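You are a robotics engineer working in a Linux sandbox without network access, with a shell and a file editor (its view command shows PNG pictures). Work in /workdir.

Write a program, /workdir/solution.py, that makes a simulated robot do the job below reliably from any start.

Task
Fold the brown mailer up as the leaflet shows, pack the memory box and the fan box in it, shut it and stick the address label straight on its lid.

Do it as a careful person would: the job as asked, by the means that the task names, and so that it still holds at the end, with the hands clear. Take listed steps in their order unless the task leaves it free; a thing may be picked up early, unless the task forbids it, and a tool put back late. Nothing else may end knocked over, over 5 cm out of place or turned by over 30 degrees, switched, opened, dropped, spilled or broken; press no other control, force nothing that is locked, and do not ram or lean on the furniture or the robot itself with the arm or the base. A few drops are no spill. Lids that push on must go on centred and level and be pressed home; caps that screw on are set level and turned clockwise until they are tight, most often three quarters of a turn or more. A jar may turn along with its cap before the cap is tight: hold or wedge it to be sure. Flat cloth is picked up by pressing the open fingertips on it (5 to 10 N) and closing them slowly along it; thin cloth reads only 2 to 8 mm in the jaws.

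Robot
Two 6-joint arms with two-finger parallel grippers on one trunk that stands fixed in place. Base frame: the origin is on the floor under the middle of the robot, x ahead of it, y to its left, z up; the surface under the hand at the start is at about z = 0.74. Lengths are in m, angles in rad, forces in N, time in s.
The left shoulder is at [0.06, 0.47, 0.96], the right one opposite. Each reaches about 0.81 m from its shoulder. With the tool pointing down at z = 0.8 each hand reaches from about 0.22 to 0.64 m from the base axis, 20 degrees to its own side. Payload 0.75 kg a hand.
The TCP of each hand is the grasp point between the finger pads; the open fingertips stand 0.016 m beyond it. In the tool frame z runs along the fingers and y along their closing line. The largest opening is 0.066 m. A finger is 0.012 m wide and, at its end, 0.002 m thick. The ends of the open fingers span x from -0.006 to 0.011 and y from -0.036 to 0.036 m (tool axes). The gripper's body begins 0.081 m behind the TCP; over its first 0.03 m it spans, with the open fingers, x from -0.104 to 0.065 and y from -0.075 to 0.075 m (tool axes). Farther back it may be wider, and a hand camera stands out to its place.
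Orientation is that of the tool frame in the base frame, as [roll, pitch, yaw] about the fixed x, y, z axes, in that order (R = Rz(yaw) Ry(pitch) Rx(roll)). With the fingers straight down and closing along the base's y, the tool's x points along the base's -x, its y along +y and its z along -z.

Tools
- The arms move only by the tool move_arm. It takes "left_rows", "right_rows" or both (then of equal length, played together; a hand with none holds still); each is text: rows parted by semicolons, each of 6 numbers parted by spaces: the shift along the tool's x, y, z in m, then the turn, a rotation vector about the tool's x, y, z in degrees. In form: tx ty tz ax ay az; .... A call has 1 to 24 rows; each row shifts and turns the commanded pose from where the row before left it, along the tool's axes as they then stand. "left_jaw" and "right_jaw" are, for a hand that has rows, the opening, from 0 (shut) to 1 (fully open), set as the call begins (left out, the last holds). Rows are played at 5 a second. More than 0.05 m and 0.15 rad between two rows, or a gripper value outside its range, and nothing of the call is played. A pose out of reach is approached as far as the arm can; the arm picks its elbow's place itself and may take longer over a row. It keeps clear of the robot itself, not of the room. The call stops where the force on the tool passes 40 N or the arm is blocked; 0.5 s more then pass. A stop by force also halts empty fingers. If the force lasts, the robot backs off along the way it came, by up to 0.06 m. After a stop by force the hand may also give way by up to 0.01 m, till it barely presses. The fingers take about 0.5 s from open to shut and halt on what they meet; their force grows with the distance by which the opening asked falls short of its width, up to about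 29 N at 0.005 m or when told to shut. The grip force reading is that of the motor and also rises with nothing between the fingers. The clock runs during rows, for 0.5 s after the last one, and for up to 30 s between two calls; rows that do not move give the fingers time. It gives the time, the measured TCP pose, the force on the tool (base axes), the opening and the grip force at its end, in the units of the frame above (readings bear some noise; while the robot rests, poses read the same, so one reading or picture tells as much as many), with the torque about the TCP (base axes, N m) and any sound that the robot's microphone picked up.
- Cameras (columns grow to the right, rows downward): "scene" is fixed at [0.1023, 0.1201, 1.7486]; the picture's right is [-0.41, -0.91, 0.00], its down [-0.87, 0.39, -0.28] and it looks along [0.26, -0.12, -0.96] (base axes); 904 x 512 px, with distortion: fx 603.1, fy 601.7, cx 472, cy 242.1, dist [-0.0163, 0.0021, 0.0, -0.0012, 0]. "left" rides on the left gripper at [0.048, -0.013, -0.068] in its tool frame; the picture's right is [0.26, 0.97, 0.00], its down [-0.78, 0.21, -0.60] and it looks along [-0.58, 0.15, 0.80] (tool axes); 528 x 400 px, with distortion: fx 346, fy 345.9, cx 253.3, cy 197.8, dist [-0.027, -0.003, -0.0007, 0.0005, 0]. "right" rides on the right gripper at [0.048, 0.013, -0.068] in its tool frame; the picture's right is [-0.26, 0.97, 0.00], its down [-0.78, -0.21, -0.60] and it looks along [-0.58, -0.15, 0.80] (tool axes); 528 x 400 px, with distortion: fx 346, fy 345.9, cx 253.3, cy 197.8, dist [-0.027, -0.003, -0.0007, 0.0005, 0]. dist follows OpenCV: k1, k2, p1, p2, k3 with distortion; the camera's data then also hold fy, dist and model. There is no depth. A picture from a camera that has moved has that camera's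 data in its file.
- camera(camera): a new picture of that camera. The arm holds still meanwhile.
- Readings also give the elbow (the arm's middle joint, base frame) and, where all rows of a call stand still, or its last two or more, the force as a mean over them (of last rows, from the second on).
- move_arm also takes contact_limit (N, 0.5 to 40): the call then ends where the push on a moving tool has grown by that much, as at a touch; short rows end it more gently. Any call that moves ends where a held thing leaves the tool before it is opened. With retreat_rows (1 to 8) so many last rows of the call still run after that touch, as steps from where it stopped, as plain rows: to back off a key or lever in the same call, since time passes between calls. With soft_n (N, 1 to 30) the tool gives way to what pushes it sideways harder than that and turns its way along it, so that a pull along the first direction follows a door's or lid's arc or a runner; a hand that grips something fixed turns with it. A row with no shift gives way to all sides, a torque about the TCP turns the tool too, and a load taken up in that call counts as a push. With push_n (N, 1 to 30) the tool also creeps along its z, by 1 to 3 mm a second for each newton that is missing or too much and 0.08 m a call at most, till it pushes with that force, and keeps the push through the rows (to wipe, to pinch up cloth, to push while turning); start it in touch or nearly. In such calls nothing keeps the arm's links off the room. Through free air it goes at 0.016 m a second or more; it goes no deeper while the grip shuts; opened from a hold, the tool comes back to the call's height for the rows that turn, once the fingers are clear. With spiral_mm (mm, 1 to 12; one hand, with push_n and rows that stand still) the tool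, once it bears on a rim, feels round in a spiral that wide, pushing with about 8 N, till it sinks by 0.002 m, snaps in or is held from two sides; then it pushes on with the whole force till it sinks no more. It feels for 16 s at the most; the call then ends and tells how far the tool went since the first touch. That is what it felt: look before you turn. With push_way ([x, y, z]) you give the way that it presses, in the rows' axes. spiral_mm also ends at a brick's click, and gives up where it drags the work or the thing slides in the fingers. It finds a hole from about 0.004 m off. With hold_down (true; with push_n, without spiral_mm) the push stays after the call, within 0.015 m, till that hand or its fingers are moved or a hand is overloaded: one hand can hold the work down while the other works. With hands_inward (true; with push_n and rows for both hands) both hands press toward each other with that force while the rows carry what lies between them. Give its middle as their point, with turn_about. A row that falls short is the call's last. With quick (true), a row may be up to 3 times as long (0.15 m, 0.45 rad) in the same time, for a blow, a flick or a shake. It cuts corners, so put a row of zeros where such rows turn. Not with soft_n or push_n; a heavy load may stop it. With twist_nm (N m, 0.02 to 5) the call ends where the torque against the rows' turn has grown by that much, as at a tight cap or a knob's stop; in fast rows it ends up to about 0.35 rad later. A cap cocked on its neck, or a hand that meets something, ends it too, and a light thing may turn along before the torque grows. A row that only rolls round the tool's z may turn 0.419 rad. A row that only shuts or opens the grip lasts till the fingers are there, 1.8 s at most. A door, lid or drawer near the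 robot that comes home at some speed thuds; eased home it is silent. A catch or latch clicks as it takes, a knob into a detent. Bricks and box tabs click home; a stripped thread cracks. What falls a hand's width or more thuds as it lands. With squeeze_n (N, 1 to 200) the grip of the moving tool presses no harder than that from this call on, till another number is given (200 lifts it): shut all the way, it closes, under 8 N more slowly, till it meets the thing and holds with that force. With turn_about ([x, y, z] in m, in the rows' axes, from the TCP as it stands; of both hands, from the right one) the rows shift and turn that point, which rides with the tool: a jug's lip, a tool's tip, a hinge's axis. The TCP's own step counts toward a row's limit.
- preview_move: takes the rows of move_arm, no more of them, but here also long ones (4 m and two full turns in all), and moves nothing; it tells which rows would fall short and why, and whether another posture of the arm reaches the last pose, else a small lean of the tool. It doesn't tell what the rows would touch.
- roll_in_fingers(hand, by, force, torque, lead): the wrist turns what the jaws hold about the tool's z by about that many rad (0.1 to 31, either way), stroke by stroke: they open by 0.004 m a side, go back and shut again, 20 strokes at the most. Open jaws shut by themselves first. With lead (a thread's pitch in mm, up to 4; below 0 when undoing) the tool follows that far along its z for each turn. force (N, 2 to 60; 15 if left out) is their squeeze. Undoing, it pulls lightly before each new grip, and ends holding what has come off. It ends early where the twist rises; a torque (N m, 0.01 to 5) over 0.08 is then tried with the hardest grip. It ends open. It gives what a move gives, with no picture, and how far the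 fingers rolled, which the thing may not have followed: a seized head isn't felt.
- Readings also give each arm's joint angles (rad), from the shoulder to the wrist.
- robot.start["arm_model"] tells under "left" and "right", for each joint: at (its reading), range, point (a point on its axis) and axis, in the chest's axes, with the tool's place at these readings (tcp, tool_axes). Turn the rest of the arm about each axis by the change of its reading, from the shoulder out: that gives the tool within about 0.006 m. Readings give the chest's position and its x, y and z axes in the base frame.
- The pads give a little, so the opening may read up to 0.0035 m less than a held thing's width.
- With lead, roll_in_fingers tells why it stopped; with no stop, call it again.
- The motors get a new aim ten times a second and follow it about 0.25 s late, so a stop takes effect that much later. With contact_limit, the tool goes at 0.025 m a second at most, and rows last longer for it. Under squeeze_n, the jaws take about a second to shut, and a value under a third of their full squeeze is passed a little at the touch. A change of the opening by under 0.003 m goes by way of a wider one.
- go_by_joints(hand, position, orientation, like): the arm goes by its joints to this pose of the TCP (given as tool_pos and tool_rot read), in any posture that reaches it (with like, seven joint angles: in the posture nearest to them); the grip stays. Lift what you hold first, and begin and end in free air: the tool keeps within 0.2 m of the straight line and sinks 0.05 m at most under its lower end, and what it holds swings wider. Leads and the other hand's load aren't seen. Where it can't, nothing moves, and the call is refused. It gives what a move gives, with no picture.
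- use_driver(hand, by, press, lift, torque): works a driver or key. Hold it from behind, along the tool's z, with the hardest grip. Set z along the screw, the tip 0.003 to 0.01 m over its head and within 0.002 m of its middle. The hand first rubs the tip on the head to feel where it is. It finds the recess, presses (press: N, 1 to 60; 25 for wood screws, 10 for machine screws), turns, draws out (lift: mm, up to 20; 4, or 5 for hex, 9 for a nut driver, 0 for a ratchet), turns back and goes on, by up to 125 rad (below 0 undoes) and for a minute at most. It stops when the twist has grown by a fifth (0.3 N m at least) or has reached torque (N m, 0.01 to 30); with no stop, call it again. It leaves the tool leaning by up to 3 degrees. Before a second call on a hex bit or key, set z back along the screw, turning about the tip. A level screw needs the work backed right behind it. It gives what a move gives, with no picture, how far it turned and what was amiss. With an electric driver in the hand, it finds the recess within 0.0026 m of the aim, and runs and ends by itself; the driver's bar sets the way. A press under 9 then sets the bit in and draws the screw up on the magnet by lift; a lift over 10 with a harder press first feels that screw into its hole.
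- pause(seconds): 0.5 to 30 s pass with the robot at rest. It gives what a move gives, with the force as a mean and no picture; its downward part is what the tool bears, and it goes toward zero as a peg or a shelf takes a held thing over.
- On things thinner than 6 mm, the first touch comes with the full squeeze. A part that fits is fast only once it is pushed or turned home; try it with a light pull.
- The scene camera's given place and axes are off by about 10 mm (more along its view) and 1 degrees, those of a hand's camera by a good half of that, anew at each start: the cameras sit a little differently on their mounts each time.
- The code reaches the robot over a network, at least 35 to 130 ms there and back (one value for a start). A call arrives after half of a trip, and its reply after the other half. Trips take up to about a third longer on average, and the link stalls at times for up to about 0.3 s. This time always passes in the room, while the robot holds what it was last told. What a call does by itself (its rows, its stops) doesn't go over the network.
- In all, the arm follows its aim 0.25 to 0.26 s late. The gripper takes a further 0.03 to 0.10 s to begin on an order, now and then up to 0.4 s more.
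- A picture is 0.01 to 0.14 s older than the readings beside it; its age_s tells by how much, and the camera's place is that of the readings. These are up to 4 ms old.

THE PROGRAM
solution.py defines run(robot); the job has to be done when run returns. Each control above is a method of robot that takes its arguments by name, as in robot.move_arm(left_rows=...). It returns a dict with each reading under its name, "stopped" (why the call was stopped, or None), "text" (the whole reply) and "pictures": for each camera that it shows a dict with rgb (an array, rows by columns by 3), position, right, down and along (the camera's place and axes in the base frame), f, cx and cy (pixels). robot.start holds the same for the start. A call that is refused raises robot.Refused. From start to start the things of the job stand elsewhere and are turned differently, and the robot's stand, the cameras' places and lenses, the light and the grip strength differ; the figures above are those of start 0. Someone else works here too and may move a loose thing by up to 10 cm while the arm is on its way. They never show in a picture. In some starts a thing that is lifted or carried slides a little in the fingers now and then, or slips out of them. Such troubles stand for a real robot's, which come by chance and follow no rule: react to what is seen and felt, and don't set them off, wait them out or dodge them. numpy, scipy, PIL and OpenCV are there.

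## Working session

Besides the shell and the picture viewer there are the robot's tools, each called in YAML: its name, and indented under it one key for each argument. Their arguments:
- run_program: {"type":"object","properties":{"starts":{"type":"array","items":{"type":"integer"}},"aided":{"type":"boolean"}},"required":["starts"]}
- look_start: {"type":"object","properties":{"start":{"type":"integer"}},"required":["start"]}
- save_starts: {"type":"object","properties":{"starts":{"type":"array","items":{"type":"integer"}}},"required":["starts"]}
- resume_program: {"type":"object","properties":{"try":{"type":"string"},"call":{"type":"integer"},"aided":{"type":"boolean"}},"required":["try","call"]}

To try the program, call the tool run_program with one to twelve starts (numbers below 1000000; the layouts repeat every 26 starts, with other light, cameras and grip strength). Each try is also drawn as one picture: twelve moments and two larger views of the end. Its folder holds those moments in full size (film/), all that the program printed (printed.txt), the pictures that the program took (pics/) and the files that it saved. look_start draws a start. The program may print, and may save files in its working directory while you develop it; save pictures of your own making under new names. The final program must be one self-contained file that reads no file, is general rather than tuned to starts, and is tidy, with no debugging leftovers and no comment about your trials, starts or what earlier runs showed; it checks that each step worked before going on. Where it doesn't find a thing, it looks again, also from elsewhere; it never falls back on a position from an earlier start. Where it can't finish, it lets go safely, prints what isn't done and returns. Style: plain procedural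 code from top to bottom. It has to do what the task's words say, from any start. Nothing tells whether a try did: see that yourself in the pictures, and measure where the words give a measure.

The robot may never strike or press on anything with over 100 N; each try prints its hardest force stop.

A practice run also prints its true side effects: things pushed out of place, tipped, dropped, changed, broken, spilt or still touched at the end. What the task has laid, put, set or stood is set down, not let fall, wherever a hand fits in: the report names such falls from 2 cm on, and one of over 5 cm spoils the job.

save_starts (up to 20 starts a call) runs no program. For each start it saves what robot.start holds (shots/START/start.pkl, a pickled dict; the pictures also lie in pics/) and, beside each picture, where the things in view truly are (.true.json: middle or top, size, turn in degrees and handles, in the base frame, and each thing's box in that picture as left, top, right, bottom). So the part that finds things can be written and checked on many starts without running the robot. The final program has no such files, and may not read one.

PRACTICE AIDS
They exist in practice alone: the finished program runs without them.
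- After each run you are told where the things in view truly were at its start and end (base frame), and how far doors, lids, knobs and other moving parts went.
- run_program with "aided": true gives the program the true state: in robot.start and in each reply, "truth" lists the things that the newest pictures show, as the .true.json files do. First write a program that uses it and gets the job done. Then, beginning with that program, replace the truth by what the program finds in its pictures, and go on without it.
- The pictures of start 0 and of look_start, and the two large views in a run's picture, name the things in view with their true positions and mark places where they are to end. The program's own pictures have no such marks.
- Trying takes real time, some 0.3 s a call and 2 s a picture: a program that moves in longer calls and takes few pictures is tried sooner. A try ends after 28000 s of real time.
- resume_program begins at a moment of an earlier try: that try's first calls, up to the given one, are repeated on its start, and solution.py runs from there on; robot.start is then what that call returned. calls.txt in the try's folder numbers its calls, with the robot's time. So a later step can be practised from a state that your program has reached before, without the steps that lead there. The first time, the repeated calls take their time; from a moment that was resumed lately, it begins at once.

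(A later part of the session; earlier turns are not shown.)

```bash
cd /workdir/dev && cat part_4find.py part_5boxes.py part_9run.py dbg.py
```

```text
# ---------------------------------------------------------------- learning the arms' errors on the flat blank

SPREAD = np.array([5] * 3 + [0.01] * 3 + [0.04] * 6 + [4] * 3 + [0.005] * 2)


def sight(view):
    """Finds the camera's pose over the blank from one picture, with weights that tell how sure it is."""
    def moved(x):
        return make(C[:3, 3] + x[:3], spin(x[3:] / 200) @ C[:3, :3])

    C = inv(match([view], 'blank', mailer['pose'], 90, np.arange(-12, 13, 3), 6)[1]) @ camera(view)
    for reach in (20, 16, 12, 7, 4, 3, 2):
        pairs = edges(view, inv(C), FLAT, reach)
        fit = least_squares(lambda x: np.r_[misfit(view, inv(moved(x)), FLAT, pairs), x * reach / 90], np.zeros(6),
                            loss='soft_l1', f_scale=reach / 8, max_nfev=12)
        C = moved(fit.x)
    doubt = 4 * np.linalg.inv(fit.jac.T @ fit.jac) + 0.04 * np.eye(6)
    view.update(over=C, weights=np.linalg.cholesky(np.linalg.inv(doubt)).T)
    log('%d/%d' % (np.sum(np.abs(fit.fun) < 1), view['sought']), end=' '); keep('sight', [view])
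    return np.sum(np.abs(fit.fun) < 1) > max(70, 0.6 * view['sought'])


def fit_errors(views):
    """Takes on the arms' errors and the blank's pose that agree best with the sightings; tells how far each is off."""
    def residuals(x):
        errors, M = {L: x[3:20] * SPREAD, R: x[20:] * SPREAD}, inv(mailer['pose'] @ spot(*x[:3]))
        parts = [x[:3] / 200, x[3:]]
        for view in views:
            C = M @ camera(view, errors[view['hand']])
            parts.append(view['weights'] @ np.r_[(C - view['over'])[:3, 3], 200 * spin_of(C @ inv(view['over']))])
        return np.concatenate(parts)

    fit = least_squares(residuals, np.r_[0, 0, 0, arm[L]['errors'] / SPREAD, arm[R]['errors'] / SPREAD], max_nfev=12)
    arm[L]['errors'], arm[R]['errors'] = fit.x[3:20] * SPREAD, fit.x[20:] * SPREAD
    mailer['pose'] = mailer['pose'] @ spot(*fit.x[:3])
    return np.linalg.norm(fit.fun[37:].reshape(-1, 6), axis=1)


def varied_views(hand, count):
    """Poses that show much of the blank, with the joints as unlike as can be; the steepest view comes first."""
    options = viewpoints(hand, apply(mailer['pose'], np.vstack(list(SLABS.values()))), (330, 500 if hand == L else 680), 55, 90)
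    if not options:
        raise Failed('the %s hand finds no place to look at the blank from' % hand)
    joints = np.array([q for _, q in options]) * (2, 2, 2, 1.5, 1.5, 0.7)
    chosen = [np.argmin([(T @ mount(hand))[2, 2] for T, _ in options])]
    while len(chosen) < count:
        chosen.append(np.linalg.norm(joints[:, None] - joints[chosen], axis=2).min(1).argmax())
    return [options[i][0] for i in chosen[:1] + sorted(chosen[1:], key=lambda i: joints[i, 5])]


def area(x, y, half):
    return solid([(x + a, y + b) for a in np.linspace(-half, half, 5) for b in np.linspace(-half, half, 5)], 0)


def find_blank():
    views = []
    for x, y in ((430, 320), (430, 200), (430, 450), (540, 320), (330, 320), (430, 60)):
        views.append(view_of(L, area(x, y, 260), (470, 540), 15))
        for chosen in (views[-1:], views):
            mailer['pose'] = match(chosen, 'blank', spot(420, 300, 0), 300, np.arange(0, 360, 4), 8)[1]
            if sight(views[-1]):
                fit_errors(views[-1:])
                return
    raise Failed('the blank is not seen')


def calibrate():
    for _ in range(3):
        park(R)
        find_blank()
        views = []
        for hand in (L, R):
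            park(OTHER[hand])
            for T in varied_views(hand, 10):
                view = view_from(hand, T)
                if sight(view):
                    views.append(view)
                    if sum(view['hand'] == hand for view in views) < 3:
                        fit_errors(views)
        while min(sum(view['hand'] == hand for view in views) for hand in arm) >= 7:
            off = fit_errors(views)
            log('  off', off)
            if off.max() < 7:
                return views
            views.pop(off.argmax())
    raise Failed('the pictures of the blank do not agree')


# ---------------------------------------------------------------- finding the other things

BOXES = ('memory box', 'fan box')
SHAPES = {'memory box': skin((-70, 70), (-23, 23), (0, 17)),
          'fan box': skin((-48, 48), (-26, 26), (0, 22)),
          'feeder': skin((-60, 60), (-33, 85), (0, 75)),
          'leaflet': np.r_[solid(oblong(-210, 210, 0, 195), 0), solid(oblong(-210, 210, 130, 195), 265)]}
things = {}


def note(name, pose):
    things[name] = pose
    obstacles[name] = hull(apply(pose, SHAPES[name]))


def find_leaflet(views):
    """The leaflet's foot gives its distance and turn; its leaning sheet, how far it reaches to the sides."""
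    _, foot = match(views, 'leaflet', spot(540, -110, -90), 105, np.arange(-15, 15.1, 1.5), 3)
    score, sheet = match(views, 'leaflet', foot @ turn((1, 0, 0), 62), 120, [0], 3)
    return score, foot @ shift((inv(foot) @ sheet)[0, 3], 0, 0)


def survey(*names):
    """Looks over the table until all these things are found."""
    names = list(names)
    for hand, places in ((R, [(470, 60), (450, -90), (420, -240)]), (L, [(440, 100), (430, 260), (400, 450)]),
                         (R, [(330, 0), (540, -60), (330, -220), (500, -340)])):
        park(OTHER[hand])
        views = [view_of(hand, area(x, y, 170), (380, 450), 15) for x, y in places]
        for name in names[:]:
            score, pose = find_leaflet(views) if name == 'leaflet' else search(views, name, spot(430, places[1][1], 0), 360)
            seen_thing(name, score, pose, views)
            if score > LOOKS[name][1]:
                note(name, pose)
                names.remove(name)
        if not names:
            return
    raise Failed('not found: ' + ', '.join(names))


def locate(hand, name):
    """Looks straight down on a thing; tells whether it still lies where it was thought to."""
    park(OTHER[hand])
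    before = things[name]
    view = view_of(hand, apply(before, 1.3 * SHAPES[name]), (230, 280), 8)
    score, pose = search([view], name, before, 40, 30)
    seen_thing(name, score, pose, [view])
    if score > LOOKS[name][1]:
        note(name, pose)
        return apart(before, pose) < 25
    survey(name)
    return False


def find_mailer():
    views = calibrate()
    score, things['table'] = match(views, 'table', spot(500, 160, 0), 140, np.arange(-6, 7), 5)
    log('table %.2f' % score, xyw(things['table']))
    if score < LOOKS['table'][1]:
        raise Failed('the edges of the table are not seen')
    obstacles['beyond'] = hull(apply(things['table'], solid(oblong(-80, 300, 545, 800), 0, 125)))
    inside = silhouette(views[0], inv(views[0]['over']), FLAT) * views[0]['seen'] > 0
    mailer['brown'] = np.median(views[0]['brown'][inside])
    mailer['frame'] = shrunk(views[3])


def find_things():
    survey(*SHAPES)


# ---------------------------------------------------------------- carrying the boxes

def easy(hand, T, name):
    return posture(hand, T)[4] > 0 and ease(hand, [behind(T, 45), T], 66, [name, 'other arm']) > 2


# Where a box is hard to get at, the jaws may stand a little turned or leaning; they bring it into line as they shut.
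SLANTS = [np.eye(4), turn(UP, 10), turn(UP, -10), *[shift(0, 0, 3) @ turn((1, 0, 0), lean, (0, 0, 10)) for lean in (7, -7)],
          turn(UP, 20), turn(UP, -20)]
HOLDS = [tool((along, 0, 6), roll, tilt) for along in (0, 18, -18) for tilt in (0, 15, -15, 32, -32, 48, -48) for roll in (0, 180)]
MIDDLE = spot(310, 30, 0)


def grasps(hand, name, pose, holds=HOLDS, slants=SLANTS):
    """The ways in which a hand can take a box across its width: the box's slant, and the hand in the box's frame."""
    return ((slant, hold) for slant in slants for hold in holds if easy(hand, pose @ slant @ hold, name))


def packing_hold(name, pose):
    return next((hold for _, hold in grasps(L, name, pose, HOLDS[:6], SLANTS[:1])), None)


def confirm(hand, name, pose):
    """Checks in the hand's own picture that a box is where it is thought to be."""
    views, turns = [picture(hand)], np.arange(-6, 7, 2)
    score, seen = match(views, name, pose, (30, 4), turns, 2)
    seen_thing(name, score, seen, views, pose)
    return score > max(0.13, 0.7 * match(views, name, pose, 30, turns, 2)[0]) and apart(pose, seen) < 10


def in_hand(hand, name):
    return abs(width(hand) - np.ptp(SHAPES[name][:, 1])) < 5


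def take_box(hand, name, slant, hold):
    T = things[name] @ slant @ hold
    travel(hand, behind(T, 45), 66)
    if not confirm(hand, name, things[name]):
        raise Failed('the %s is not where it was' % name)
    settle(hand, behind(T, 27), 1.5)
    move(hand, behind(aim(hand), -27), step=7)
    if apply(inv(T), where(hand)[:3, 3])[2] < -7:
        raise Failed('the fingers do not get round the ' + name)
    settle(hand, T, 2)
    grip(hand, 0)
    tell('took ' + name, [hand])
    if not in_hand(hand, name):
        raise Failed('the %s is not in the hand' % name)
    move(hand, above(T, 22), step=8)
    arm[hand]['load'] = apply(inv(hold), SHAPES[name])


def set_down(hand, name, hold, place):
    arm[hand]['load'] = np.zeros((0, 3))
    note(name, above(level(place), place[2, 3]))
    settle(hand, above(place @ hold, 6))
    move(hand, above(aim(hand), -6), step=3)
    tell('set ' + name, [hand])
    grip(hand, width(hand) + 8)
    move(hand, behind(aim(hand), 45), step=12)


def bring_box(hand, name, slant, hold, pose):
    """Takes a box through the air to a pose. If it slides in the fingers it is laid back, to be taken afresh."""
    take_box(hand, name, slant, hold)
    with suppress(Failed):
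        travel(hand, pose @ hold)
        if confirm(hand, name, where(hand) @ inv(hold)) and in_hand(hand, name):
            return
    if in_hand(hand, name):
        travel(hand, above(things[name] @ slant @ hold, 30))
        set_down(hand, name, hold, things[name] @ slant)
    raise Failed('the %s slipped in the fingers' % name)


def free_places(name):
    """Places on the table where a box keeps off all else, beginning with those that both hands reach best."""
    taken = [planes for key, planes in obstacles.items() if key != name]
    taken += [planes @ inv(placed(key)) for key, planes in BODIES.items()]
    grid = [(x, y) for x in range(250, 580, 15) for y in range(-330, 160, 15)]
    for x, y in sorted(grid, key=lambda p: apart(shift(*p, 0), MIDDLE)):
        for yaw in (90, 60, 120, 30, 150, 0):
            points = apply(spot(x, y, yaw), SHAPES[name])
            on_table = np.all(np.abs(apply(inv(things['table']), points))[:, :2] < TABLE_HALF)
            if on_table and all(outside(points, planes).min() > 22 for planes in taken):
                yield spot(x, y, yaw)


def shift_box(hand, name, suits):
    """Lays a box at the first free place that suits and that the hand can bring it to; tells whether there is one."""
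    if any(grasps(hand, name, things[name])) and not locate(hand, name):
        return True
    ways = list(grasps(hand, name, things[name]))
    ways = [way for i, way in enumerate(ways) if not any(way[1] is hold for _, hold in ways[:i])]
    for place in filter(suits, islice(free_places(name), 600 if ways else 0)):
        for (slant, hold), end in product(ways, (place, place @ turn(UP, 180))):
            if easy(hand, end @ hold, name):
                bring_box(hand, name, slant, hold, above(end, 22))
                set_down(hand, name, hold, end)
                return True
    return False


# ---------------------------------------------------------------- the job

STEPS = [(find_mailer, 'find the mailer'),
         (find_things, 'find the boxes and the label'),
         (make_room, 'make room for folding'),
         (fold_front, 'fold the front wall'),
         (fold_back, 'fold the back wall'),
         (fold_left_ears, 'fold the left ears'),
         (fold_left_side, 'fold the left side'),
         (fold_right_ears, 'fold the right ears'),
         (fold_right_side, 'fold the right side'),
         (fold_right_wing, 'fold the right wing'),
         (pack, 'pack the boxes'),
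         (shut, 'shut the lid'),
         (push_to_labelling, 'bring the mailer to the label'),
         (stick_label, 'stick the label on')]


def run(robot):
    begin(robot)
    for done, (step, _) in enumerate(STEPS):
        now['tries'] = 12
        try:
            step()
        except (Failed, robot.Refused) as trouble:
            print('Stopped: %s. Not done: %s.' % (trouble, '; '.join(text for _, text in STEPS[done:])))
            for hand in arm:
                take_over(hand)
                back_off(hand)
            break
    for hand in arm:
        with suppress(Failed, robot.Refused):
            park(hand)

import pickle, copy, base64, zlib, time, traceback
np.set_printoptions(precision=1, suppress=True, linewidth=250)
MOCK = False; DATA = []; OVERRIDE = False
def log(*a, **k):
    with open('log.txt', 'a') as f: print(*a, file=f, **k)
_print = print
def print(*a, **k): return _print(*a, **k) if k or a[0] == 'FAILED' else log('>>', *a)
def fmt(v): return '(' + ','.join('%.0f' % a for a in v) + ')'
def xyw(T): return '(%.1f,%.1f,%.1f)' % (*T[:2, 3], heading(T[:, 0]))
def short(n): return ''.join(w[0] for w in n.split())
def tell(tag='', hands=(L,)):
    M = inv(mailer['pose'])
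    log(f"  #{now.get('calls',0)} {tag}", *[f"{h[0]}{fmt((M @ where(h))[:3,3])}e{fmt(M[:3,:3] @ (where(h) - aim(h))[:3,3])}F{fmt(M[:3,:3] @ force(h))}w{width(h):.1f}" for h in hands], *news())
def news():
    out = []; told = now.setdefault('told', {})
    if 'T' not in now: return out
    D = inv(mailer['pose']) @ true_thing('brown mailer'); t = now['T']['brown mailer']
    if np.hypot(*D[:2, 3]) > 2.5 or abs(heading(D[:, 0])) > 1.5 or t['tilt'] > 1: out.append('M' + fmt((*D[:2, 3], heading(D[:, 0]))) + 't%d' % t['tilt'])
    for n in PANELS:
        t = now['T'].get('brown mailer ' + TRUE.get(n, n))
        if t and abs(t['now'] - told.get(n, 0)) > 3: told[n] = t['now']; out.append('%s=%.0f' % (short(n), t['now']))
    t = now['T'].get('address label')
    if t and t['centre'][1] > 0: D = inv(true_thing('brown mailer')) @ true_thing('address label'); out.append('label' + xyw(D) + 'z%.0f t%.0f' % (t['centre'][2] * 1000 - 740, t['tilt']))
    return out
def tips(h):
    T = inv(mailer['pose']) @ where(h); return ' tips z %.1f %.1f' % tuple(apply(T, [(0, -width(h) / 2, 0), (0, width(h) / 2, 0)])[:, 2])
def snap(c): return now['robot'].camera(camera=c)
class Counted:
    def __init__(self, robot): self.robot = robot; self.start = robot.start; self.Refused = robot.Refused
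    def __getattr__(self, name):
        def call(**k):
            r = getattr(self.robot, name)(**k); now['calls'] = now.get('calls', 0) + 1; now['clock'] = r.get('clock', now.get('clock'))
            for t in r.get('truth') or []: now.setdefault('T', {})[t['name']] = dict(t, at=now['calls'])
            odd = {a: str(v)[:110] for a, v in r.items() if not a.startswith(('left_', 'right_', 'chest', 'stops so', 'stopped in')) and 'allow a turn' not in a and a not in ('text', 'clock', 'pictures', 'truth') and v}
            if odd and name != 'camera': log('  !!', now['calls'], odd)
            return r
        return call
_develop = develop
def develop(hand, picture):
    v = _develop(hand, picture); v['call'] = now.get('calls'); v['pic'] = {k: x for k, x in picture.items() if k != 'rgb'}
    v['reply'] = {k: x for k, x in now['reply'].items() if k.startswith(('left_', 'right_'))}; now['shots'] = now.get('shots', 0) + 1
    if not MOCK: v['png'] = cv2.imencode('.png', picture['rgb'])[1]
    return v
def keep(kind, views, **k):
    if MOCK: return
    with open('data.pkl', 'ab') as f:
        pickle.dump(dict(k, kind=kind, views=[{a: v[a] for a in ('hand', 'call', 'pic', 'reply', 'png')} if not v.get('kept') else {'call': v['call']} for v in views], arm=arm, T=now.get('T'), G=now.get('G'), calls=now['calls'],
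                         mailer={a: b for a, b in mailer.items() if a != 'frame'}, creases=creases, things=things), f)
    for v in views: v['kept'] = True
def true_thing(n):
    t = now['T'][n]; return now.get('G', np.eye(4)) @ spot(t['centre'][0] * 1000, t['centre'][1] * 1000, t['yaw'])
def gauge():
    if 'T' not in now: return
    A, B = [], []
    for n, (_, p, out, o) in PANELS.items():
        t = now['T'].get('brown mailer ' + TRUE.get(n, n))
        if t and 'ear' not in n and 'wing' not in n: A.append((*p, 0)); B.append(np.array(t['pivot'][:2]) * 1000)
    M = true_thing('brown mailer'); x = least_squares(lambda x: (apply(M @ spot(*x), A)[:, :2] - B).ravel(), np.zeros(3)).x
    now['G'] = mailer['pose'] @ inv(M @ spot(*x)); log('gauge', xyw(inv(M @ spot(*x)) @ mailer['pose']), x)
TRUE = {'front': 'front wall', 'back': 'back wall', 'tuck': 'tuck flap'}
for s in SIDE: TRUE.update({s + ' outer': s + ' outer wall', s + ' inner': s + ' inner wall', s + ' top': s + ' wall top', s + ' wing': s + ' lid wing'})
TNAME = {'feeder': 'address label', 'label': 'address label', 'leaflet': 'mailer leaflet'}
def seen_thing(name, score, pose, views, near=None):
    n = TNAME.get(name, name); keep('thing', views, name=name, score=score, pose=pose, near=near); t = now.get('T', {}).get(n)
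    log(f"  #{now['calls']} seen", name, '%.2f' % score, xyw(pose) if near is None else 'off' + xyw(inv(near) @ pose), *(['err', xyw(inv(true_thing(n) @ shift(0, -96 * (name == 'leaflet'), 0)) @ pose), 'z%.0f t%.0f' % (t['centre'][2] * 1000 - 740, t.get('tilt', 0))] if t else []))
_track = track
def track(views, loose, far=False):
    t0 = time.process_time(); a, P, A = _track(views, loose, far); t0 = time.process_time() - t0; TA = {}; D = None
    if 'T' in now:
        TA = {n: t['now'] for n in PANELS for t in [now['T'].get('brown mailer ' + TRUE.get(n, n))] if t and t['at'] >= views[0]['call']}; M = true_thing('brown mailer'); D = inv(M) @ P
    dull = [s + p for s in SIDE for p in (' top', ' inner') if creases[s + ' top'] > 75]
    keep('track', views, loose=loose, TA=TA, found=(a, P, A))
    bad = D is not None and (np.hypot(*D[:2, 3]) > 5 or abs(heading(D[:, 0])) > 3 or any(abs(TA[n] - A[n]) > 12 for n in TA if n not in dull) or a < .6)
    log(f"#{now['calls']} look %.2f %.1fs" % (a, t0), 'moved', xyw(inv(mailer['pose']) @ P), *(['err', xyw(D) + 't%d' % now['T']['brown mailer']['tilt']] if D is not None else []),
        *['%s=%.0f' % (short(n), A[n]) + ('/%.0f' % TA[n] if n in TA else '') for n in PANELS if n in loose or n not in dull and (abs(TA.get(n, A[n]) - A[n]) > 4 + 7 * ('ear' in n) or abs(A[n] - creases[n]) > 4)], 'BAD' * bool(bad))
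    return (1, M, {**creases, **{n: A[n] for n in loose}, **TA}) if bad and OVERRIDE else (a, P, A)
_play = play
def play(joints, *a, **k):
    for h, Q in joints.items():
        for q in Q:
            if not allowed(q): log('NOT ALLOWED', h, true_pose(h, q)[:3, 3], np.degrees(q)); break
    return _play(joints, *a, **k)
_travel = travel
def travel(hand, T, *a, **k):
    try: return _travel(hand, T, *a, **k)
    except Failed as e:
        q0, q1 = arm[hand]['q'], posture(hand, T); log('NOWAY', e, np.degrees(q0).round(), np.degrees(q1).round(), [{n: round(float(v)) for n, v in clearances(hand, [q]).items() if v < 25} for q in (q0, q1)]); raise
def mark(name):
    now.setdefault('marks', []).append(name); wait(0.5)
    pickle.dump((arm, {k: v for k, v in now.items() if k not in ('robot',)}, mailer, creases, things, obstacles), open(f'state_{name}.pkl', 'wb')); log('MARK', name, now['calls'], 'clock %.0f cpu %.0f pics' % (now['clock'], time.process_time()), now.get('shots'))
def run(robot):
    if robot.start['clock'] < 5: begin(Counted(robot))
    else:
        now.update(robot=Counted(robot), clicks=0)
        a, n, *rest = min((pickle.loads(zlib.decompress(base64.b64decode(s))) for s in STATE), key=lambda s: abs(s[1]['clock'] - robot.start['clock']))
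        for h in arm: arm[h].update(a[h])
        now.update(n)
        for d, e in zip((mailer, creases, things, obstacles), rest): d.update(e)
        if 'warmth' in mailer: mailer['brown'] = np.float32(mailer['warmth'] + .15 * (4.3 if mailer.pop('warmth') > .5 else 4.7)); creases.update({k: 0. for k in creases if abs(creases[k]) < 6})
    for step, _ in STEPS:
        if step.__name__ in now.get('marks', []): continue
        now['tries'] = {'fold_left_side': 4, 'fold_right_side': 5}.get(step.__name__, 10)
        try: step()
        except Exception:
            log(''.join(traceback.format_exc().splitlines(True)[3:])[-1500:])
            if MOCK: raise
            print('FAILED', step.__name__)
            snap('scene'); return
        if step.__name__ == 'find_mailer': gauge(); log(*[arm[h]['errors'] / SPREAD for h in arm], mailer['brown'])
        mark(step.__name__)
        if step.__name__ == LAST: break
```

```bash
cd /workdir/dev && cat part_7shut.py part_8label.py
```

```text
# ---------------------------------------------------------------- packing

LEAN = 9


def in_tray(name):
    """The boxes lie one on the other in the middle, where the wings and the tuck flap pass them."""
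    return mailer['pose'] @ shift(0, -4, 3 if name == 'memory box' else 20)


def overhang(name):
    """How far a box reaches out of the room that is meant for it."""
    return (np.abs(apply(inv(in_tray(name)) @ things[name], SHAPES[name]))[:, :2] - (73.5, 34)).max()


def fetch(name):
    """Brings a box to where the left hand can take it for packing, or at least nearer to that."""
    def nearer(place):
        return apart(place, MIDDLE) < apart(things[name], MIDDLE) - 50

    for suits, hand in product((lambda place: packing_hold(name, place) is not None, nearer), (R, L)):
        if shift_box(hand, name, suits):
            return
    raise Failed('no hand reaches the ' + name)


def lower_in(name, hold):
    """The hand comes down ahead of the folded wing and leans away from the upright lid."""
    end = turn(UP, 0 if hold[0, 0] > 0 else 180)
    place = above(in_tray(name), 4) @ turn((1, 0, 0), LEAN, (0, -24, 0))
    bring_box(L, name, SLANTS[0], hold, place @ shift(0, -12, 92 - place[2, 3]) @ end)
    move(L, place @ shift(0, 0, 70 - place[2, 3]) @ end @ hold, step=8)
    set_down(L, name, hold, place @ end)
    move(L, behind(aim(L), 35))
    note(name, in_tray(name) @ end)


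def straighten(name):
    hold = turn((1, 0, 0), LEAN) @ tool((0, 0, 9), 0)
    T = min(things[name], things[name] @ turn(UP, 180), key=lambda pose: askew(pose, mailer['pose'])) @ hold
    travel(L, behind(T, 80), np.ptp(SHAPES[name][:, 1]) + 11)
    move(L, T, step=10)
    grip(L, 0)
    settle(L, above(in_tray(name) @ inv(T @ inv(hold)) @ where(L), 4))
    grip(L, width(L) + 8)
    move(L, behind(aim(L), 80), step=15)
    note(name, in_tray(name) @ hold @ inv(T) @ things[name])


def pack():
    for name in BOXES:
        while overhang(name) > 0:
            turn_for_packing()
            with attempt():
                if overhang(name) < 30:
                    straighten(name)
                elif packing_hold(name, things[name]) is None:
                    fetch(name)
                    continue
                elif locate(L, name) and (hold := packing_hold(name, things[name])) is not None:
                    lower_in(name, hold)
            look()
            locate(L, name)


# ---------------------------------------------------------------- shutting the lid

def bend(name, holds, angle, seconds):
    """Takes a flap of the upright lid between the pads, in the best of these ways, and turns it about its crease."""
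    def poses(hold, first, last):
        return [mailer['pose'] @ T for T in folding(name, hold, {**creases, name: first}, {name: last})]

    hold = max(holds, key=lambda hold: ease(L, poses(hold, 0, angle)[::3], 3, [name]))
    log(name, 'ease %.0f' % ease(L, poses(hold, 0, angle)[::3], 3, [name]), '%.0f' % heading(hold[:, 2]))
    path, rest = poses(hold, creases[name], angle), 0.64 * (angle - 10)
    travel(L, behind(path[0], 55), 40, path)
    move(L, path[0], step=12)
    grip(L, 0)
    move(L, *path)
    tell(name + ' bent', [L])
    wait(seconds)
    move(L, *poses(hold, angle, rest))
    grip(L, 16)
    move(L, behind(aim(L), 55))
    creases[name] = rest


def crease_wing(side):
    """One open finger pushes the wing round; then the jaws pinch it against the lid."""
    def at(u, v):
        toward = 90 + s * np.interp(u, (70, 125), (90, 120))
        tilt = np.interp(u, (45, 125), (62, 40 if side == L else 70))
        return lid @ tool((s * u, v, 128), toward, tilt, toward) @ shift(0, s * 33, 0)

    s, name = SIDE[side], side + ' wing'
    lid = placed('lid') @ inv(panel({**FLAT, 'back': 90}, 'lid'))
    path = [at(82 + 46 * cos(a) + 4 * sin(a), 56.5 - 46 * sin(a) + 6 * cos(a))
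            for a in np.linspace(min(creases[name], 90) - 20, 90, 11)] + [at(u, 14.5) for u in (70, 55, 37)]
    travel(L, behind(path[0], 40), 66, path)
    move(L, *path, step=12)
    grip(L, 20)
    tell(name, [L])
    wait(8)
    grip(L, 66)
    move(L, behind(aim(L), 95), step=15)
    creases[name] = 95


def fold_wing(side, held):
    """The fresh crease is broken in the grip, as a push hard enough for that would turn the tray."""
    s, name = SIDE[side], side + ' wing'
    with attempt(name):
        hold_down(held)
        if creases[name] < 20:
            bend(name, [bite(s * 120, 194, -90 - s * slant, up) for slant in (20, 40, 60) for up in (1, -1)], 65, 1)
        crease_wing(side)


def fold_right_wing():
    while creases['right wing'] < 88:
        turn_right_side_out()
        fold_wing(R, ON_LEFT_WALL)


def hold_beside_lid():
    """The right fingers have to bear on the wall and yet stay out of the wing's way."""
    for _ in range(3):
        let_up()
        hold_down(BY_RIGHT_WALL)
        look()
        if abs(apply(inv(mailer['pose']), where(R)[:3, 3])[0] - BY_RIGHT_WALL[0]) < 3.5:
            return
    raise Failed('the right hand does not come to lie on the wall')


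FORK = 50
SHUT = dict.fromkeys(('back', 'lid', 'tuck', 'left wing', 'right wing'), 90.)


def on_tuck(lid, tuck, reach):
    tip = apply(panel({**creases, 'back': 88, 'lid': lid + 2, 'tuck': tuck}, 'tuck'), (-20, 234 + reach, 0))
    lean = max(-10, lid - np.degrees(np.arccos((reach * sin(tuck) + 2) / FORK)))
    return mailer['pose'] @ tool(tip, 180, lean, 90) @ shift(0, FORK / 2, 0)


def on_lid(lid, lean):
    tip = apply(panel({**creases, 'back': 90, 'lid': lid}, 'lid'), (-20, 191, 0))
    return mailer['pose'] @ tool(tip, 180, lean, 90) @ shift(0, -FORK / 2, 0)


def lid_angle():
    return creases['lid'] + creases['back'] - 90


def lower_lid():
    """The open fingers straddle the fold: one keeps the tuck flap bent in while the other presses the lid down."""
    stages = np.maximum([(-20, creases['tuck'] - 8, 33), (10, 75, 33), (16, 92, 36), (28, 104, 42), (45, 112, 42),
                         (55, 113, 42), (65, 109, 42)], (lid_angle(), 0, 0))
    travel(L, above(on_tuck(*stages[0]), 30), FORK, [on_tuck(*stage) for stage in stages])
    for first, last in zip(stages, stages[1:]):
        move(L, *[on_tuck(*stage) for stage in np.linspace(first, last, 6)], step=12)
        if apart(where(L), on_tuck(*last)) > 17:
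            raise Failed('the lid sticks')
        if last[0] > 40:
            settle(L, on_tuck(*last), 3)
        tell(fmt(last), [L])
    move(L, on_lid(68, 14), step=3, angle=3)
    tell('on lid', [L])


def press_lid():
    move(L, on_lid(80, 0), on_lid(91, -10), step=3, angle=3)
    bear(L, 8)
    tell('down', [L])
    wait(8)
    let_up()
    move(L, above(aim(L), 40), step=5, press=0 * UP)
    creases.update(SHUT)


def is_shut():
    return lid_angle() > 74


def shut():
    while not is_shut():
        if lid_angle() < 25:
            fold_right_wing()
            turn_for_packing()
        if creases['left wing'] < 88:
            fold_wing(L, ON_RIGHT_WALL)
        elif creases['tuck'] < 45 and lid_angle() < 25:
            with attempt('tuck'):
                hold_down(ON_RIGHT_WALL)
                bend('tuck', [bite(-56, 277, toward, up) for toward in (-20, -32, -45) for up in (1, -1)], 100, 7)
        else:
            with attempt('lid', 'tuck'):
                if lid_angle() < 62:
                    hold_beside_lid()
                    lower_lid()
                else:
                    travel(L, above(on_lid(62, 14), 15), FORK)
                press_lid()
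    creases.update(SHUT)


# ---------------------------------------------------------------- the label

LABELLING, LABEL_PLACE = spot(388, 168, -68), shift(19.6, 0, 70)


def push_to_labelling():
    """Pushes the shut mailer into the right hand's reach. It runs a little ahead of the fingers and turns less."""
    fingers, last = tool((-101, -14, 25), 180, 25, 0), LABELLING @ spot(-9, 5, 3)
    while mailer['pose'][1, 3] > LABELLING[1, 3] + 20:
        with attempt('floor'):
            stand_back()
            travel(L, mailer['pose'] @ shift(-15, 0, 0) @ fingers, 66)
            move(L, *[T @ fingers for T in through([mailer['pose'], mailer['pose'], last], 6, 2)], step=6)
            move(L, behind(aim(L), 40))
            mailer['pose'] = LABELLING


def at_label_end(fingers, pitch, lift, gap):
    """The lower finger under the label's free end, which it has bent up by the angle lift."""
    end = things['feeder'] @ shift(5, -33 - 24 * cos(lift), 75 + 24 * sin(lift))
    return end @ turn((-1, 0, 0), pitch) @ shift(0, 11, gap / 2) @ fingers


def peeling(fingers, pitch, last):
    """The poses with which the hand gets under the label's end, bends it up, and draws the label off."""
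    under = at_label_end(fingers, pitch, -5, 36)
    ahead = make(-15 * things['feeder'][:3, 1]) @ under
    return ([above(ahead, 27), ahead, under],
            [at_label_end(fingers, pitch, lift, 36) for lift in np.linspace(5, pitch - 5, 7)],
            [things['feeder'] @ shift(5, v, 75) @ turn((-1, 0, 0), angle) @ shift(0, -46 - v, 1.5) @ fingers
             for angle, v in np.linspace((pitch, -33), (last, 62), 16)])


def over_lid(fingers, height):
    """The hand at this height over the lid, with the label's far end lying at the lid's back edge."""
    return (mailer['pose'] @ shift(21, 57 - np.sqrt(100 ** 2 - height ** 2), 70 + height)
            @ turn((-1, 0, 0), max(18, 26 - height / 5)) @ fingers)


def peel_label():
    """Peels the label off by its free end; tells how the fingers stand to it."""
    def margin(way):
        courses = through(sum(peeling(*way), []), 8, 3), [over_lid(way[0], height) for height in (50, 5)]
        return min(*[ease(R, poses, 36, ['feeder', 'other arm', *PANELS]) for poses in courses], 10)

    stances = [shift(0, 0, -1.5) @ bite(0, 0, toward, hand_up) for toward in (120, 133, 106, 94) for hand_up in (1, -1)]
    fingers, pitch, last = max(((stance, *angles) for angles in product((55, 60, 65), (36, 52))
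                                for stance in stances), key=margin)
    (over, ahead, under), lifting, drawing = peeling(fingers, pitch, last)
    log('peel', heading(fingers[:, 2]), pitch, last, margin((fingers, pitch, last)))
    travel(R, over, 36, through([over, ahead, under, *lifting, *drawing], 8, 3))
    move(R, ahead, step=6)
    settle(R, under, 1.5)
    move(R, *lifting)
    for gap in (26, 16, 7):
        move(R, at_label_end(fingers, pitch, pitch - 5, gap), step=3, jaw=gap)
    grip(R, 0)
    tell('label gripped', [R])
    move(R, *drawing, above(drawing[-1], 25), step=4)
    arm[R]['load'] = apply(inv(fingers), skin((-43, 33), (0, 100), (-25, 0)))
    return fingers


def dab(u, v, height=69):
    return mailer['pose'] @ LABEL_PLACE @ tool((u, v, height - 70), 180, 25, 0)


def see_label(*poses):
    """Finds the label near one of these poses."""
    for _ in range(3):
        view = view_of(L, apply(poses[0], solid(oblong(-60, 60, -80, 80), 0)), (220, 270), 12)
        score, seen = max((search([view], 'label', pose, 25, 24) for pose in poses), key=lambda found: found[0])
        seen_thing('label', score, seen, [view], poses[0])
        if score > LOOKS['label'][1]:
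            return level(seen)
    raise Failed('the label is not seen')


def lay_label(fingers):
    """Lowers the label onto the lid, far end first; the left hand holds it there while the right one lets go."""
    hover, place = above(over_lid(fingers, 50), 22), mailer['pose'] @ LABEL_PLACE
    travel(R, above(hover, 25))
    arm[R]['load'] = np.zeros((0, 3))
    settle(R, hover)
    seen = see_label(*[place @ shift(0, -30, 72) @ turn((-1, 0, 0), droop) @ shift(0, 42, 0) for droop in (32, 26, 38, 20)])
    righting = level(place @ shift(0, 7, 0)) @ inv(seen) @ make((where(R) - hover)[:3, 3] * (1, 1, 0))
    travel(L, behind(dab(0, 20), 90), 0)
    settle(R, righting @ above(hover, -10))
    righting = aim(R) @ inv(above(hover, -10))
    tell('hover', [R])
    move(R, *[righting @ over_lid(fingers, height) for height in (50, 40, 30, 20, 10, 5)], step=3)
    tell('laid', [R])
    move(L, dab(0, 20, 80))
    move(L, dab(0, 20), step=4)
    bear(L, 6)
    grip(R, 14)
    move(R, make(-24 * mailer['pose'][:3, 1] + 3 * UP) @ aim(R), step=3)
    move(R, above(aim(R), 40))
    tell('let go', [L, R])
    move(L, dab(0, 20, 82), step=5, press=0 * UP)


def press_label():
    """Dabs the label down all over; rubbing would drag the mailer along."""
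    for u, count in ((0, 8), (-26, 4), (26, 4)):
        for v in np.linspace(48, -46, count):
            move(L, dab(u, v, 80))
            move(L, *[dab(u, v)] * 3, step=5, press=-6 * UP)
            move(L, dab(u, v, 80), step=7, press=0 * UP)
        tell('dabbed', [L])


def stick_label():
    stuck = False
    while not stuck:
        with attempt():
            if locate(R, 'feeder'):
                lay_label(peel_label())
                stuck = True
    park(R)
    press_label()
    look('lid')
    seen = see_label(mailer['pose'] @ LABEL_PLACE)
    if askew(seen, mailer['pose']) > 6 or not is_shut():
        raise Failed('the label lies askew or the lid has come up')
```

```bash
cd /workdir/runs && for s in 82 84 86 87 89 90; do echo "== $s"; sed -n '/MARK fold_left_ears/,/MARK fold_left_side/p' 067_start$s/log.txt | grep -v "^  File\|^    \|^Traceback" | cut -c1-190; done
```

```text
== 82
MARK fold_left_ears 327 clock 652 cpu 28 pics 55
  #337 caught l(-193,-13,40)e(-1,2,1)F(-7,6,-5)w2.0 f=87 b=89 lfe=84 lt=7 li=44
  #339 swung l(-66,-15,111)e(-6,0,1)F(-4,-5,3)w1.9 lfe=90 lbe=90 lo=90 li=32
  #343 left l(-122,-33,143)e(0,1,-1)F(-3,7,-2)w23.9 lfe=84 lbe=84 lo=50 lt=1 li=28
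#349 look 0.85 0.9s moved (0.3,-1.0,0.2) err (-0.2,0.4,-0.2)t0 lo=48 li=32/28 
  #353 deep l(-116,-38,68)e(-3,-0,1)F(-3,3,-3)w2.2 lo=72 lt=5 li=12
  #354 curled l(-117,-38,67)e(-1,0,2)F(-0,-3,6)w2.5 lt=54
  #358 left l(-129,-63,137)e(1,0,0)F(-0,0,-5)w36.2 lo=50 lt=29 li=20
#364 look 0.83 1.8s moved (-0.1,0.3,-0.1) err (0.2,-0.2,-0.3)t0 lo=51 li=18 
  #367 upright l(-98,-1,87)e(7,-1,-0)F(-2,2,-4)w37.8 b=85 lfe=90 lbe=90 lo=90 li=26
  #368 top l(-96,1,67)e(-1,1,2)F(1,-1,7)w38.0 f=83 lo=86 lt=71 li=46
  #369 forked l(-76,2,22)e(1,2,1)F(1,2,5)w38.1 lo=90 lt=89 li=60
  #371 pinched l(-91,1,23)e(-1,1,0)F(1,-4,2)w8.2 lt=71 li=109
  !! 373 {'heard': 'click, click'}
  #373 drawn l(-91,2,19)e(0,2,6)F(2,-4,28)w9.2 lt=81 li=99
#381 look 0.86 0.9s moved (-1.1,-0.5,0.0) err (-1.4,0.2,-0.3)t0 lo=91 li=90 
MARK fold_left_side 382 clock 784 cpu 33 pics 61
== 84
MARK fold_left_ears 275 clock 555 cpu 26 pics 45
  #285 caught l(-190,-11,41)e(1,4,2)F(-5,5,-6)w1.9 M(-0,3,-0)t0 f=86 b=86 lfe=83 lo=5 lt=6 li=44
  #287 swung l(-65,-14,111)e(-5,1,2)F(-4,-5,2)w1.9 lfe=90 lbe=90 lo=90 li=32
  #291 left l(-124,-34,144)e(-2,-0,-0)F(-3,6,-2)w23.8 lfe=83 lbe=84 lo=50 lt=1 li=28
#297 look 0.81 0.9s moved (0.5,1.2,0.3) err (-1.0,0.7,-0.5)t0 lo=48 li=32 
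  #301 deep l(-115,-38,68)e(-3,0,2)F(-4,6,-2)w2.1 lo=71 lt=7 li=10
  #302 curled l(-116,-37,67)e(-0,1,2)F(0,-2,5)w2.4 f=83 lt=54 li=14
  #306 left l(-132,-64,136)e(-2,-1,-0)F(-0,1,-4)w36.2 lo=50 lt=29 li=19
#312 look 0.80 1.9s moved (0.8,-0.0,-0.0) err (-0.2,0.6,-0.5)t0 lo=49 li=21 
  #315 upright l(-96,0,86)e(8,0,0)F(-2,3,-3)w37.8 lfe=90 lbe=90 lo=90 lt=32 li=25
  #316 top l(-96,1,68)e(-0,1,3)F(1,-0,6)w38.0 lo=84 lt=71 li=44
  #317 forked l(-76,2,22)e(1,2,1)F(1,1,4)w38.1 lo=89 lt=83 li=67
  #319 pinched l(-90,1,23)e(0,1,-0)F(2,-3,0)w8.5 lt=70 li=110
  #321 drawn l(-90,1,20)e(1,1,7)F(2,-4,24)w8.7 lt=73 li=107
  #323 pinched l(-90,-0,25)e(-0,-0,1)F(1,-2,1)w8.1
  #325 drawn l(-90,1,19)e(2,1,6)F(2,-3,21)w8.4 lt=76 li=104
  #327 pinched l(-90,-1,25)e(-0,-1,1)F(1,-2,-0)w8.4
  #329 drawn l(-91,0,18)e(1,0,5)F(2,-3,22)w8.7
#338 look 0.76 1.3s moved (-1.2,-0.3,0.0) err (-0.6,0.9,-0.5)t0 lo=90 li=65 
  #342 upright l(-90,-1,79)e(10,-1,1)F(-0,1,-4)w37.6
  #343 top l(-103,-0,59)e(0,-0,1)F(1,-0,3)w37.6
  #344 forked l(-76,1,22)e(1,1,1)F(-0,2,2)w37.6
  #346 pinched l(-89,-2,23)e(1,-2,0)F(3,-6,2)w8.3
  #348 drawn l(-89,-0,16)e(2,-0,3)F(2,2,18)w8.8
  #350 pinched l(-89,-2,25)e(1,-2,1)F(2,-3,0)w8.3
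  #352 drawn l(-89,0,18)e(3,0,5)F(3,-3,21)w8.6
  #354 pinched l(-90,-1,25)e(0,-1,1)F(-1,1,0)w8.1
  #356 drawn l(-90,1,20)e(2,1,7)F(3,-7,26)w8.9
#365 look 0.83 1.3s moved (-0.6,-0.3,0.1) err (-1.2,0.5,-0.4)t0 lo=90 li=64/101 BAD
<run_path>.Failed: it did not work in several tries

== 86
MARK fold_left_ears 306 clock 656 cpu 33 pics 49
  #316 caught l(-192,-11,38)e(-0,4,-1)F(-5,5,-4)w2.1 f=85 b=89 lfe=83 lt=7 li=44
  #318 swung l(-65,-15,111)e(-5,0,2)F(-4,-4,2)w2.1 lfe=90 lbe=90 lo=90 li=32
  #322 left l(-120,-32,141)e(1,1,-3)F(-0,7,-2)w23.9 lfe=83 lbe=85 lo=50 lt=1 li=27
#328 look 0.87 0.5s moved (-0.2,0.3,-0.0) err (-0.1,0.3,0.2)t0 lo=48 li=31 
  #332 deep l(-117,-38,68)e(-4,0,1)F(-4,4,-2)w2.5 lo=70 li=17
  #333 curled l(-118,-37,67)e(-2,1,1)F(-2,-5,7)w2.9 f=82 lt=50 li=22
  #337 left l(-131,-62,136)e(-1,0,-0)F(-0,-1,-4)w35.8 lo=50 lt=26
#343 look 0.84 0.9s moved (0.6,0.5,0.0) err (-0.4,0.3,0.2)t0 lo=49 li=18/21 
  #346 upright l(-97,1,85)e(8,1,-1)F(-1,-0,-4)w37.2 lfe=90 lbe=90 lo=90 lt=31 li=28
  #347 top l(-95,3,68)e(1,3,2)F(0,2,6)w37.6 lt=71 li=47
  #348 forked l(-77,2,20)e(0,2,-1)F(0,2,4)w37.7 lt=77 li=75
  #350 pinched l(-90,1,21)e(0,1,-2)F(3,-4,2)w8.7 lt=69 li=111
  #352 drawn l(-90,1,13)e(1,1,-0)F(2,1,16)w8.6
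  #354 pinched l(-90,-1,22)e(-0,-1,-2)F(0,-0,1)w8.2
  #356 drawn l(-91,0,18)e(1,0,5)F(4,-8,29)w8.3 lt=72
  #358 pinched l(-89,-2,21)e(1,-2,-3)F(0,-1,0)w8.4 M(0,-0,-0)t2
  #360 drawn l(-90,-2,10)e(2,-2,-3)F(1,-0,17)w8.3
#369 look 0.84 1.3s moved (-0.2,-0.3,-0.0) err (0.3,0.5,0.2)t0 lo=51 li=73 
  #373 upright l(-92,2,75)e(8,2,-1)F(-0,2,-4)w37.4 lfe=83 lbe=85 lo=62 lt=45 li=69
  !! 374 {'stopped': 'stopped in row 9 (left hand): the force on the tool passed its limit at 40 N (the readings are from after the '}
>> Trying again: stopped in row 9 (left hand): the force on the tool passed its limit at 40 N (the readings are from after the stop); the commanded pose is now the measured one
#383 look 0.88 0.9s moved (0.3,1.7,-0.4) err (0.6,-0.0,-0.3)t0 lo=51 li=72 
<run_path>.Failed: it did not work in several tries

== 87
MARK fold_left_ears 273 clock 578 cpu 27 pics 45
  #283 caught l(-190,-13,37)e(2,2,-2)F(-5,5,-6)w2.0 f=86 b=90 lfe=81 lo=4 lt=6 li=44
  #285 swung l(-68,-16,110)e(-8,-1,1)F(-5,-5,4)w2.1 M(-0,-1,-0)t2 f=83 lfe=90 lbe=90 lo=90 li=31
  #289 left l(-122,-35,143)e(-1,-1,-1)F(-1,5,-3)w23.7 lfe=81 lbe=87 lo=50 lt=1
#295 look 0.82 0.9s moved (-0.1,0.3,-0.1) err (-0.5,0.9,-0.0)t0 f=84/83 lo=47 li=32/28 
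  #299 deep l(-114,-38,66)e(-1,-0,-1)F(-4,6,-4)w2.1 lfe=86 lo=73 lt=10 li=6
  #300 curled l(-115,-38,66)e(0,0,0)F(-0,-4,5)w2.5 lt=62
  #304 left l(-128,-63,135)e(2,-0,-2)F(1,0,-4)w36.5 lfe=81 lo=50 lt=34 li=13
#310 look 0.76 1.8s moved (0.1,0.2,-0.1) err (-0.4,1.1,-0.1)t0 lo=48 li=22 
  #314 upright l(-95,-1,85)e(9,-1,-1)F(-2,1,-3)w37.8 lfe=90 lo=90 lt=40 li=21
  #315 top l(-93,2,65)e(3,2,1)F(2,0,8)w38.3 lo=87 lt=74 li=44
  #316 forked l(-77,2,22)e(0,2,1)F(-0,2,5)w38.4 lo=90 li=76
  #318 pinched l(-90,1,22)e(-0,1,-1)F(2,-4,3)w8.2 lt=69 li=111
  #320 drawn l(-91,1,21)e(-0,1,8)F(2,-9,32)w8.2
  #322 pinched l(-90,-2,22)e(-0,-2,-2)F(0,-1,0)w8.4 M(0,-1,0)t2
  #324 drawn l(-91,-3,13)e(1,-3,-0)F(2,-5,24)w8.2
  #326 pinched l(-91,-1,23)e(-1,-1,-1)F(-2,2,-0)w8.2
  #328 drawn l(-91,-0,21)e(1,-0,8)F(4,-11,31)w8.8
#337 look 0.80 1.3s moved (-0.7,-1.6,0.4) err (-0.7,0.9,0.3)t0 lo=91 li=64 
  #341 upright l(-88,-1,76)e(11,-1,-2)F(-1,1,-4)w38.1 li=108
  #342 top l(-101,-1,57)e(1,-1,-1)F(1,-0,3)w38.1
  #343 forked l(-76,2,22)e(1,2,1)F(-1,0,5)w38.2 lt=58 li=93
  #345 pinched l(-90,-0,22)e(0,-0,-1)F(1,-4,3)w8.0 lt=66 li=114
  #347 drawn l(-90,1,17)e(1,1,4)F(0,-3,23)w8.8 lt=72 li=108
  #349 pinched l(-90,1,24)e(-0,1,-0)F(-2,0,1)w8.2
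  #351 drawn l(-91,2,22)e(1,2,9)F(4,-10,32)w8.4
  #353 pinched l(-89,-1,24)e(1,-1,-0)F(-0,-1,-0)w8.1 M(1,-1,-0)t2 lt=68 li=112
  #355 drawn l(-91,-2,15)e(1,-2,2)F(2,-8,22)w8.4
#364 look 0.81 1.3s moved (0.3,0.2,0.0) err (-0.4,1.1,0.3)t0 lo=53 li=78 
<run_path>.Failed: it did not work in several tries

== 89
MARK fold_left_ears 263 clock 533 cpu 24 pics 45
  #273 caught l(-192,-12,40)e(-1,3,1)F(-6,5,-5)w2.0 f=86 b=89 lfe=82 lt=7 li=46
  #275 swung l(-64,-14,111)e(-5,1,2)F(-4,-4,2)w2.0 lfe=90 lbe=90 lo=90 li=33
  #279 left l(-120,-33,143)e(1,1,-0)F(-2,6,-3)w24.1 lfe=82 lbe=84 lo=50 lt=1 li=28
#285 look 0.85 0.5s moved (0.4,-1.8,0.5) err (-0.4,0.2,-0.3)t0 f=83/84 lo=49 li=30 
  #289 deep l(-117,-37,68)e(-4,1,1)F(-4,5,-1)w2.4 lfe=86 lo=70 lt=5 li=14
  #290 curled l(-117,-36,67)e(-1,2,2)F(-2,-3,6)w2.4 f=82 lt=54
  #294 left l(-131,-61,135)e(-1,1,-2)F(1,-0,-4)w36.3 lfe=82 lo=50 lt=29 li=21
#300 look 0.89 1.4s moved (-0.1,-0.6,0.0) err (-0.5,-0.4,-0.3)t0 lo=50 li=19 
  #304 upright l(-97,2,86)e(8,2,-1)F(-2,3,-3)w37.9 b=85 lfe=90 lbe=90 lo=90 lt=32 li=27
  #305 top l(-96,3,67)e(-0,3,2)F(1,0,7)w38.1 lo=87 lt=74 li=46
  #306 forked l(-75,5,22)e(2,5,1)F(-1,1,6)w38.5 lt=79 li=72
  #308 pinched l(-89,3,22)e(1,3,-1)F(3,-4,0)w8.4 lo=90 lt=69 li=111
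  #310 drawn l(-90,3,15)e(1,3,2)F(1,1,20)w9.0 lt=72 li=108
  #312 pinched l(-90,1,22)e(-0,1,-2)F(-1,1,-0)w8.3
  #314 drawn l(-90,2,16)e(2,2,3)F(2,-2,24)w8.7
  #316 pinched l(-90,1,24)e(-0,1,-0)F(0,2,0)w8.2
  #318 drawn l(-90,2,22)e(2,2,9)F(3,-10,37)w8.4
#327 look 0.91 1.4s moved (-0.9,-0.3,0.2) err (-0.5,-0.2,-0.1)t0 lo=90 li=65 
  #331 upright l(-90,3,77)e(10,3,-1)F(-0,3,-4)w37.9 li=105
  #332 top l(-102,2,58)e(1,2,0)F(1,-1,2)w37.9
  #333 forked l(-77,3,21)e(0,3,-0)F(1,2,4)w37.9
  #335 pinched l(-89,2,21)e(1,2,-2)F(3,-5,1)w8.3
  #337 drawn l(-90,3,15)e(1,3,2)F(1,-0,19)w8.4 lt=76
  #339 pinched l(-90,1,23)e(0,1,-1)F(1,-3,-0)w7.9
  #341 drawn l(-90,3,16)e(2,3,3)F(2,-3,24)w8.5
  #343 pinched l(-90,1,23)e(-0,1,-1)F(1,-2,-0)w8.3
  #345 drawn l(-91,2,22)e(1,2,9)F(3,-11,35)w8.3
#354 look 0.88 1.3s moved (-1.5,0.5,-0.1) err (-1.1,0.7,-0.2)t0 lo=91 li=65 
<run_path>.Failed: it did not work in several tries

== 90
MARK fold_left_ears 251 clock 520 cpu 24 pics 42
  #262 caught l(-191,-13,39)e(0,2,0)F(-6,6,-4)w1.8 f=86 b=90 lfe=82 lt=7 li=45
  #264 swung l(-65,-16,110)e(-5,-1,1)F(-4,-5,3)w1.8 M(-0,-3,0)t1 lfe=90 lbe=90 lo=90 li=33
  #268 left l(-121,-34,144)e(0,-0,-0)F(-1,6,-2)w23.9 M(-0,-3,0)t0 lfe=82 lbe=86 lo=50 lt=1 li=28
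#274 look 0.92 0.9s moved (-0.5,-1.7,0.7) err (-0.0,1.0,0.6)t0 lo=48 li=31 
  #278 deep l(-115,-37,68)e(-2,1,1)F(-5,4,-3)w2.4 f=83 lfe=85 lo=71 lt=7 li=11
  #279 curled l(-115,-37,68)e(1,1,2)F(-2,-3,7)w2.6 lt=51 li=16
  #283 left l(-130,-63,136)e(0,-0,-1)F(0,0,-4)w36.5 lfe=82 lo=50 lt=27 li=20
#289 look 0.88 1.4s moved (-0.5,-0.6,0.0) err (-0.5,0.5,-0.4)t0 lo=47 li=23/20 
  #292 upright l(-95,-1,85)e(9,-1,-1)F(-2,1,-3)w37.5 lfe=90 lbe=90 lo=90 lt=32 li=28
  #293 top l(-94,1,66)e(2,1,2)F(3,0,8)w38.1 lo=87 lt=72 li=50
  #294 forked l(-75,2,23)e(2,2,2)F(-0,2,4)w38.1 li=77
  #296 pinched l(-89,-0,23)e(1,-0,0)F(2,-5,2)w8.6 lo=90 lt=69 li=111
  #298 drawn l(-90,-0,17)e(1,-0,4)F(2,-1,19)w9.1
  #300 pinched l(-88,-3,23)e(2,-3,-1)F(-0,-1,-0)w8.4 M(1,-1,0)t2 b=87
  #302 drawn l(-89,-3,14)e(3,-3,1)F(2,-2,20)w8.4
  #304 pinched l(-88,-2,24)e(2,-2,-0)F(-0,0,-0)w8.3 M(1,-1,0)t2
  #306 drawn l(-89,-2,16)e(3,-2,3)F(2,-3,25)w8.4
#315 look 0.93 1.4s moved (0.4,-0.9,0.2) err (-0.5,0.5,-0.2)t0 lo=52 li=70 
  #319 upright l(-90,-2,75)e(9,-2,-2)F(-1,2,-4)w38.1 lfe=83 lbe=86 lo=61 lt=43 li=70
  #320 top l(-90,3,73)e(14,3,15)F(8,-16,32)w39.6 lt=25 li=89
  !! 321 {'stopped': 'stopped in row 9 (left hand): the force on the tool passed its limit at 44 N (the readings are from after the '}
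>> Trying again: stopped in row 9 (left hand): the force on the tool passed its limit at 44 N (the readings are from after the stop); the commanded pose is now the measured one
#330 look 0.90 1.5s moved (0.4,4.4,-1.1) err (0.2,-0.5,-0.4)t0 lo=51 li=68 
<run_path>.Failed: it did not work in several tries
```

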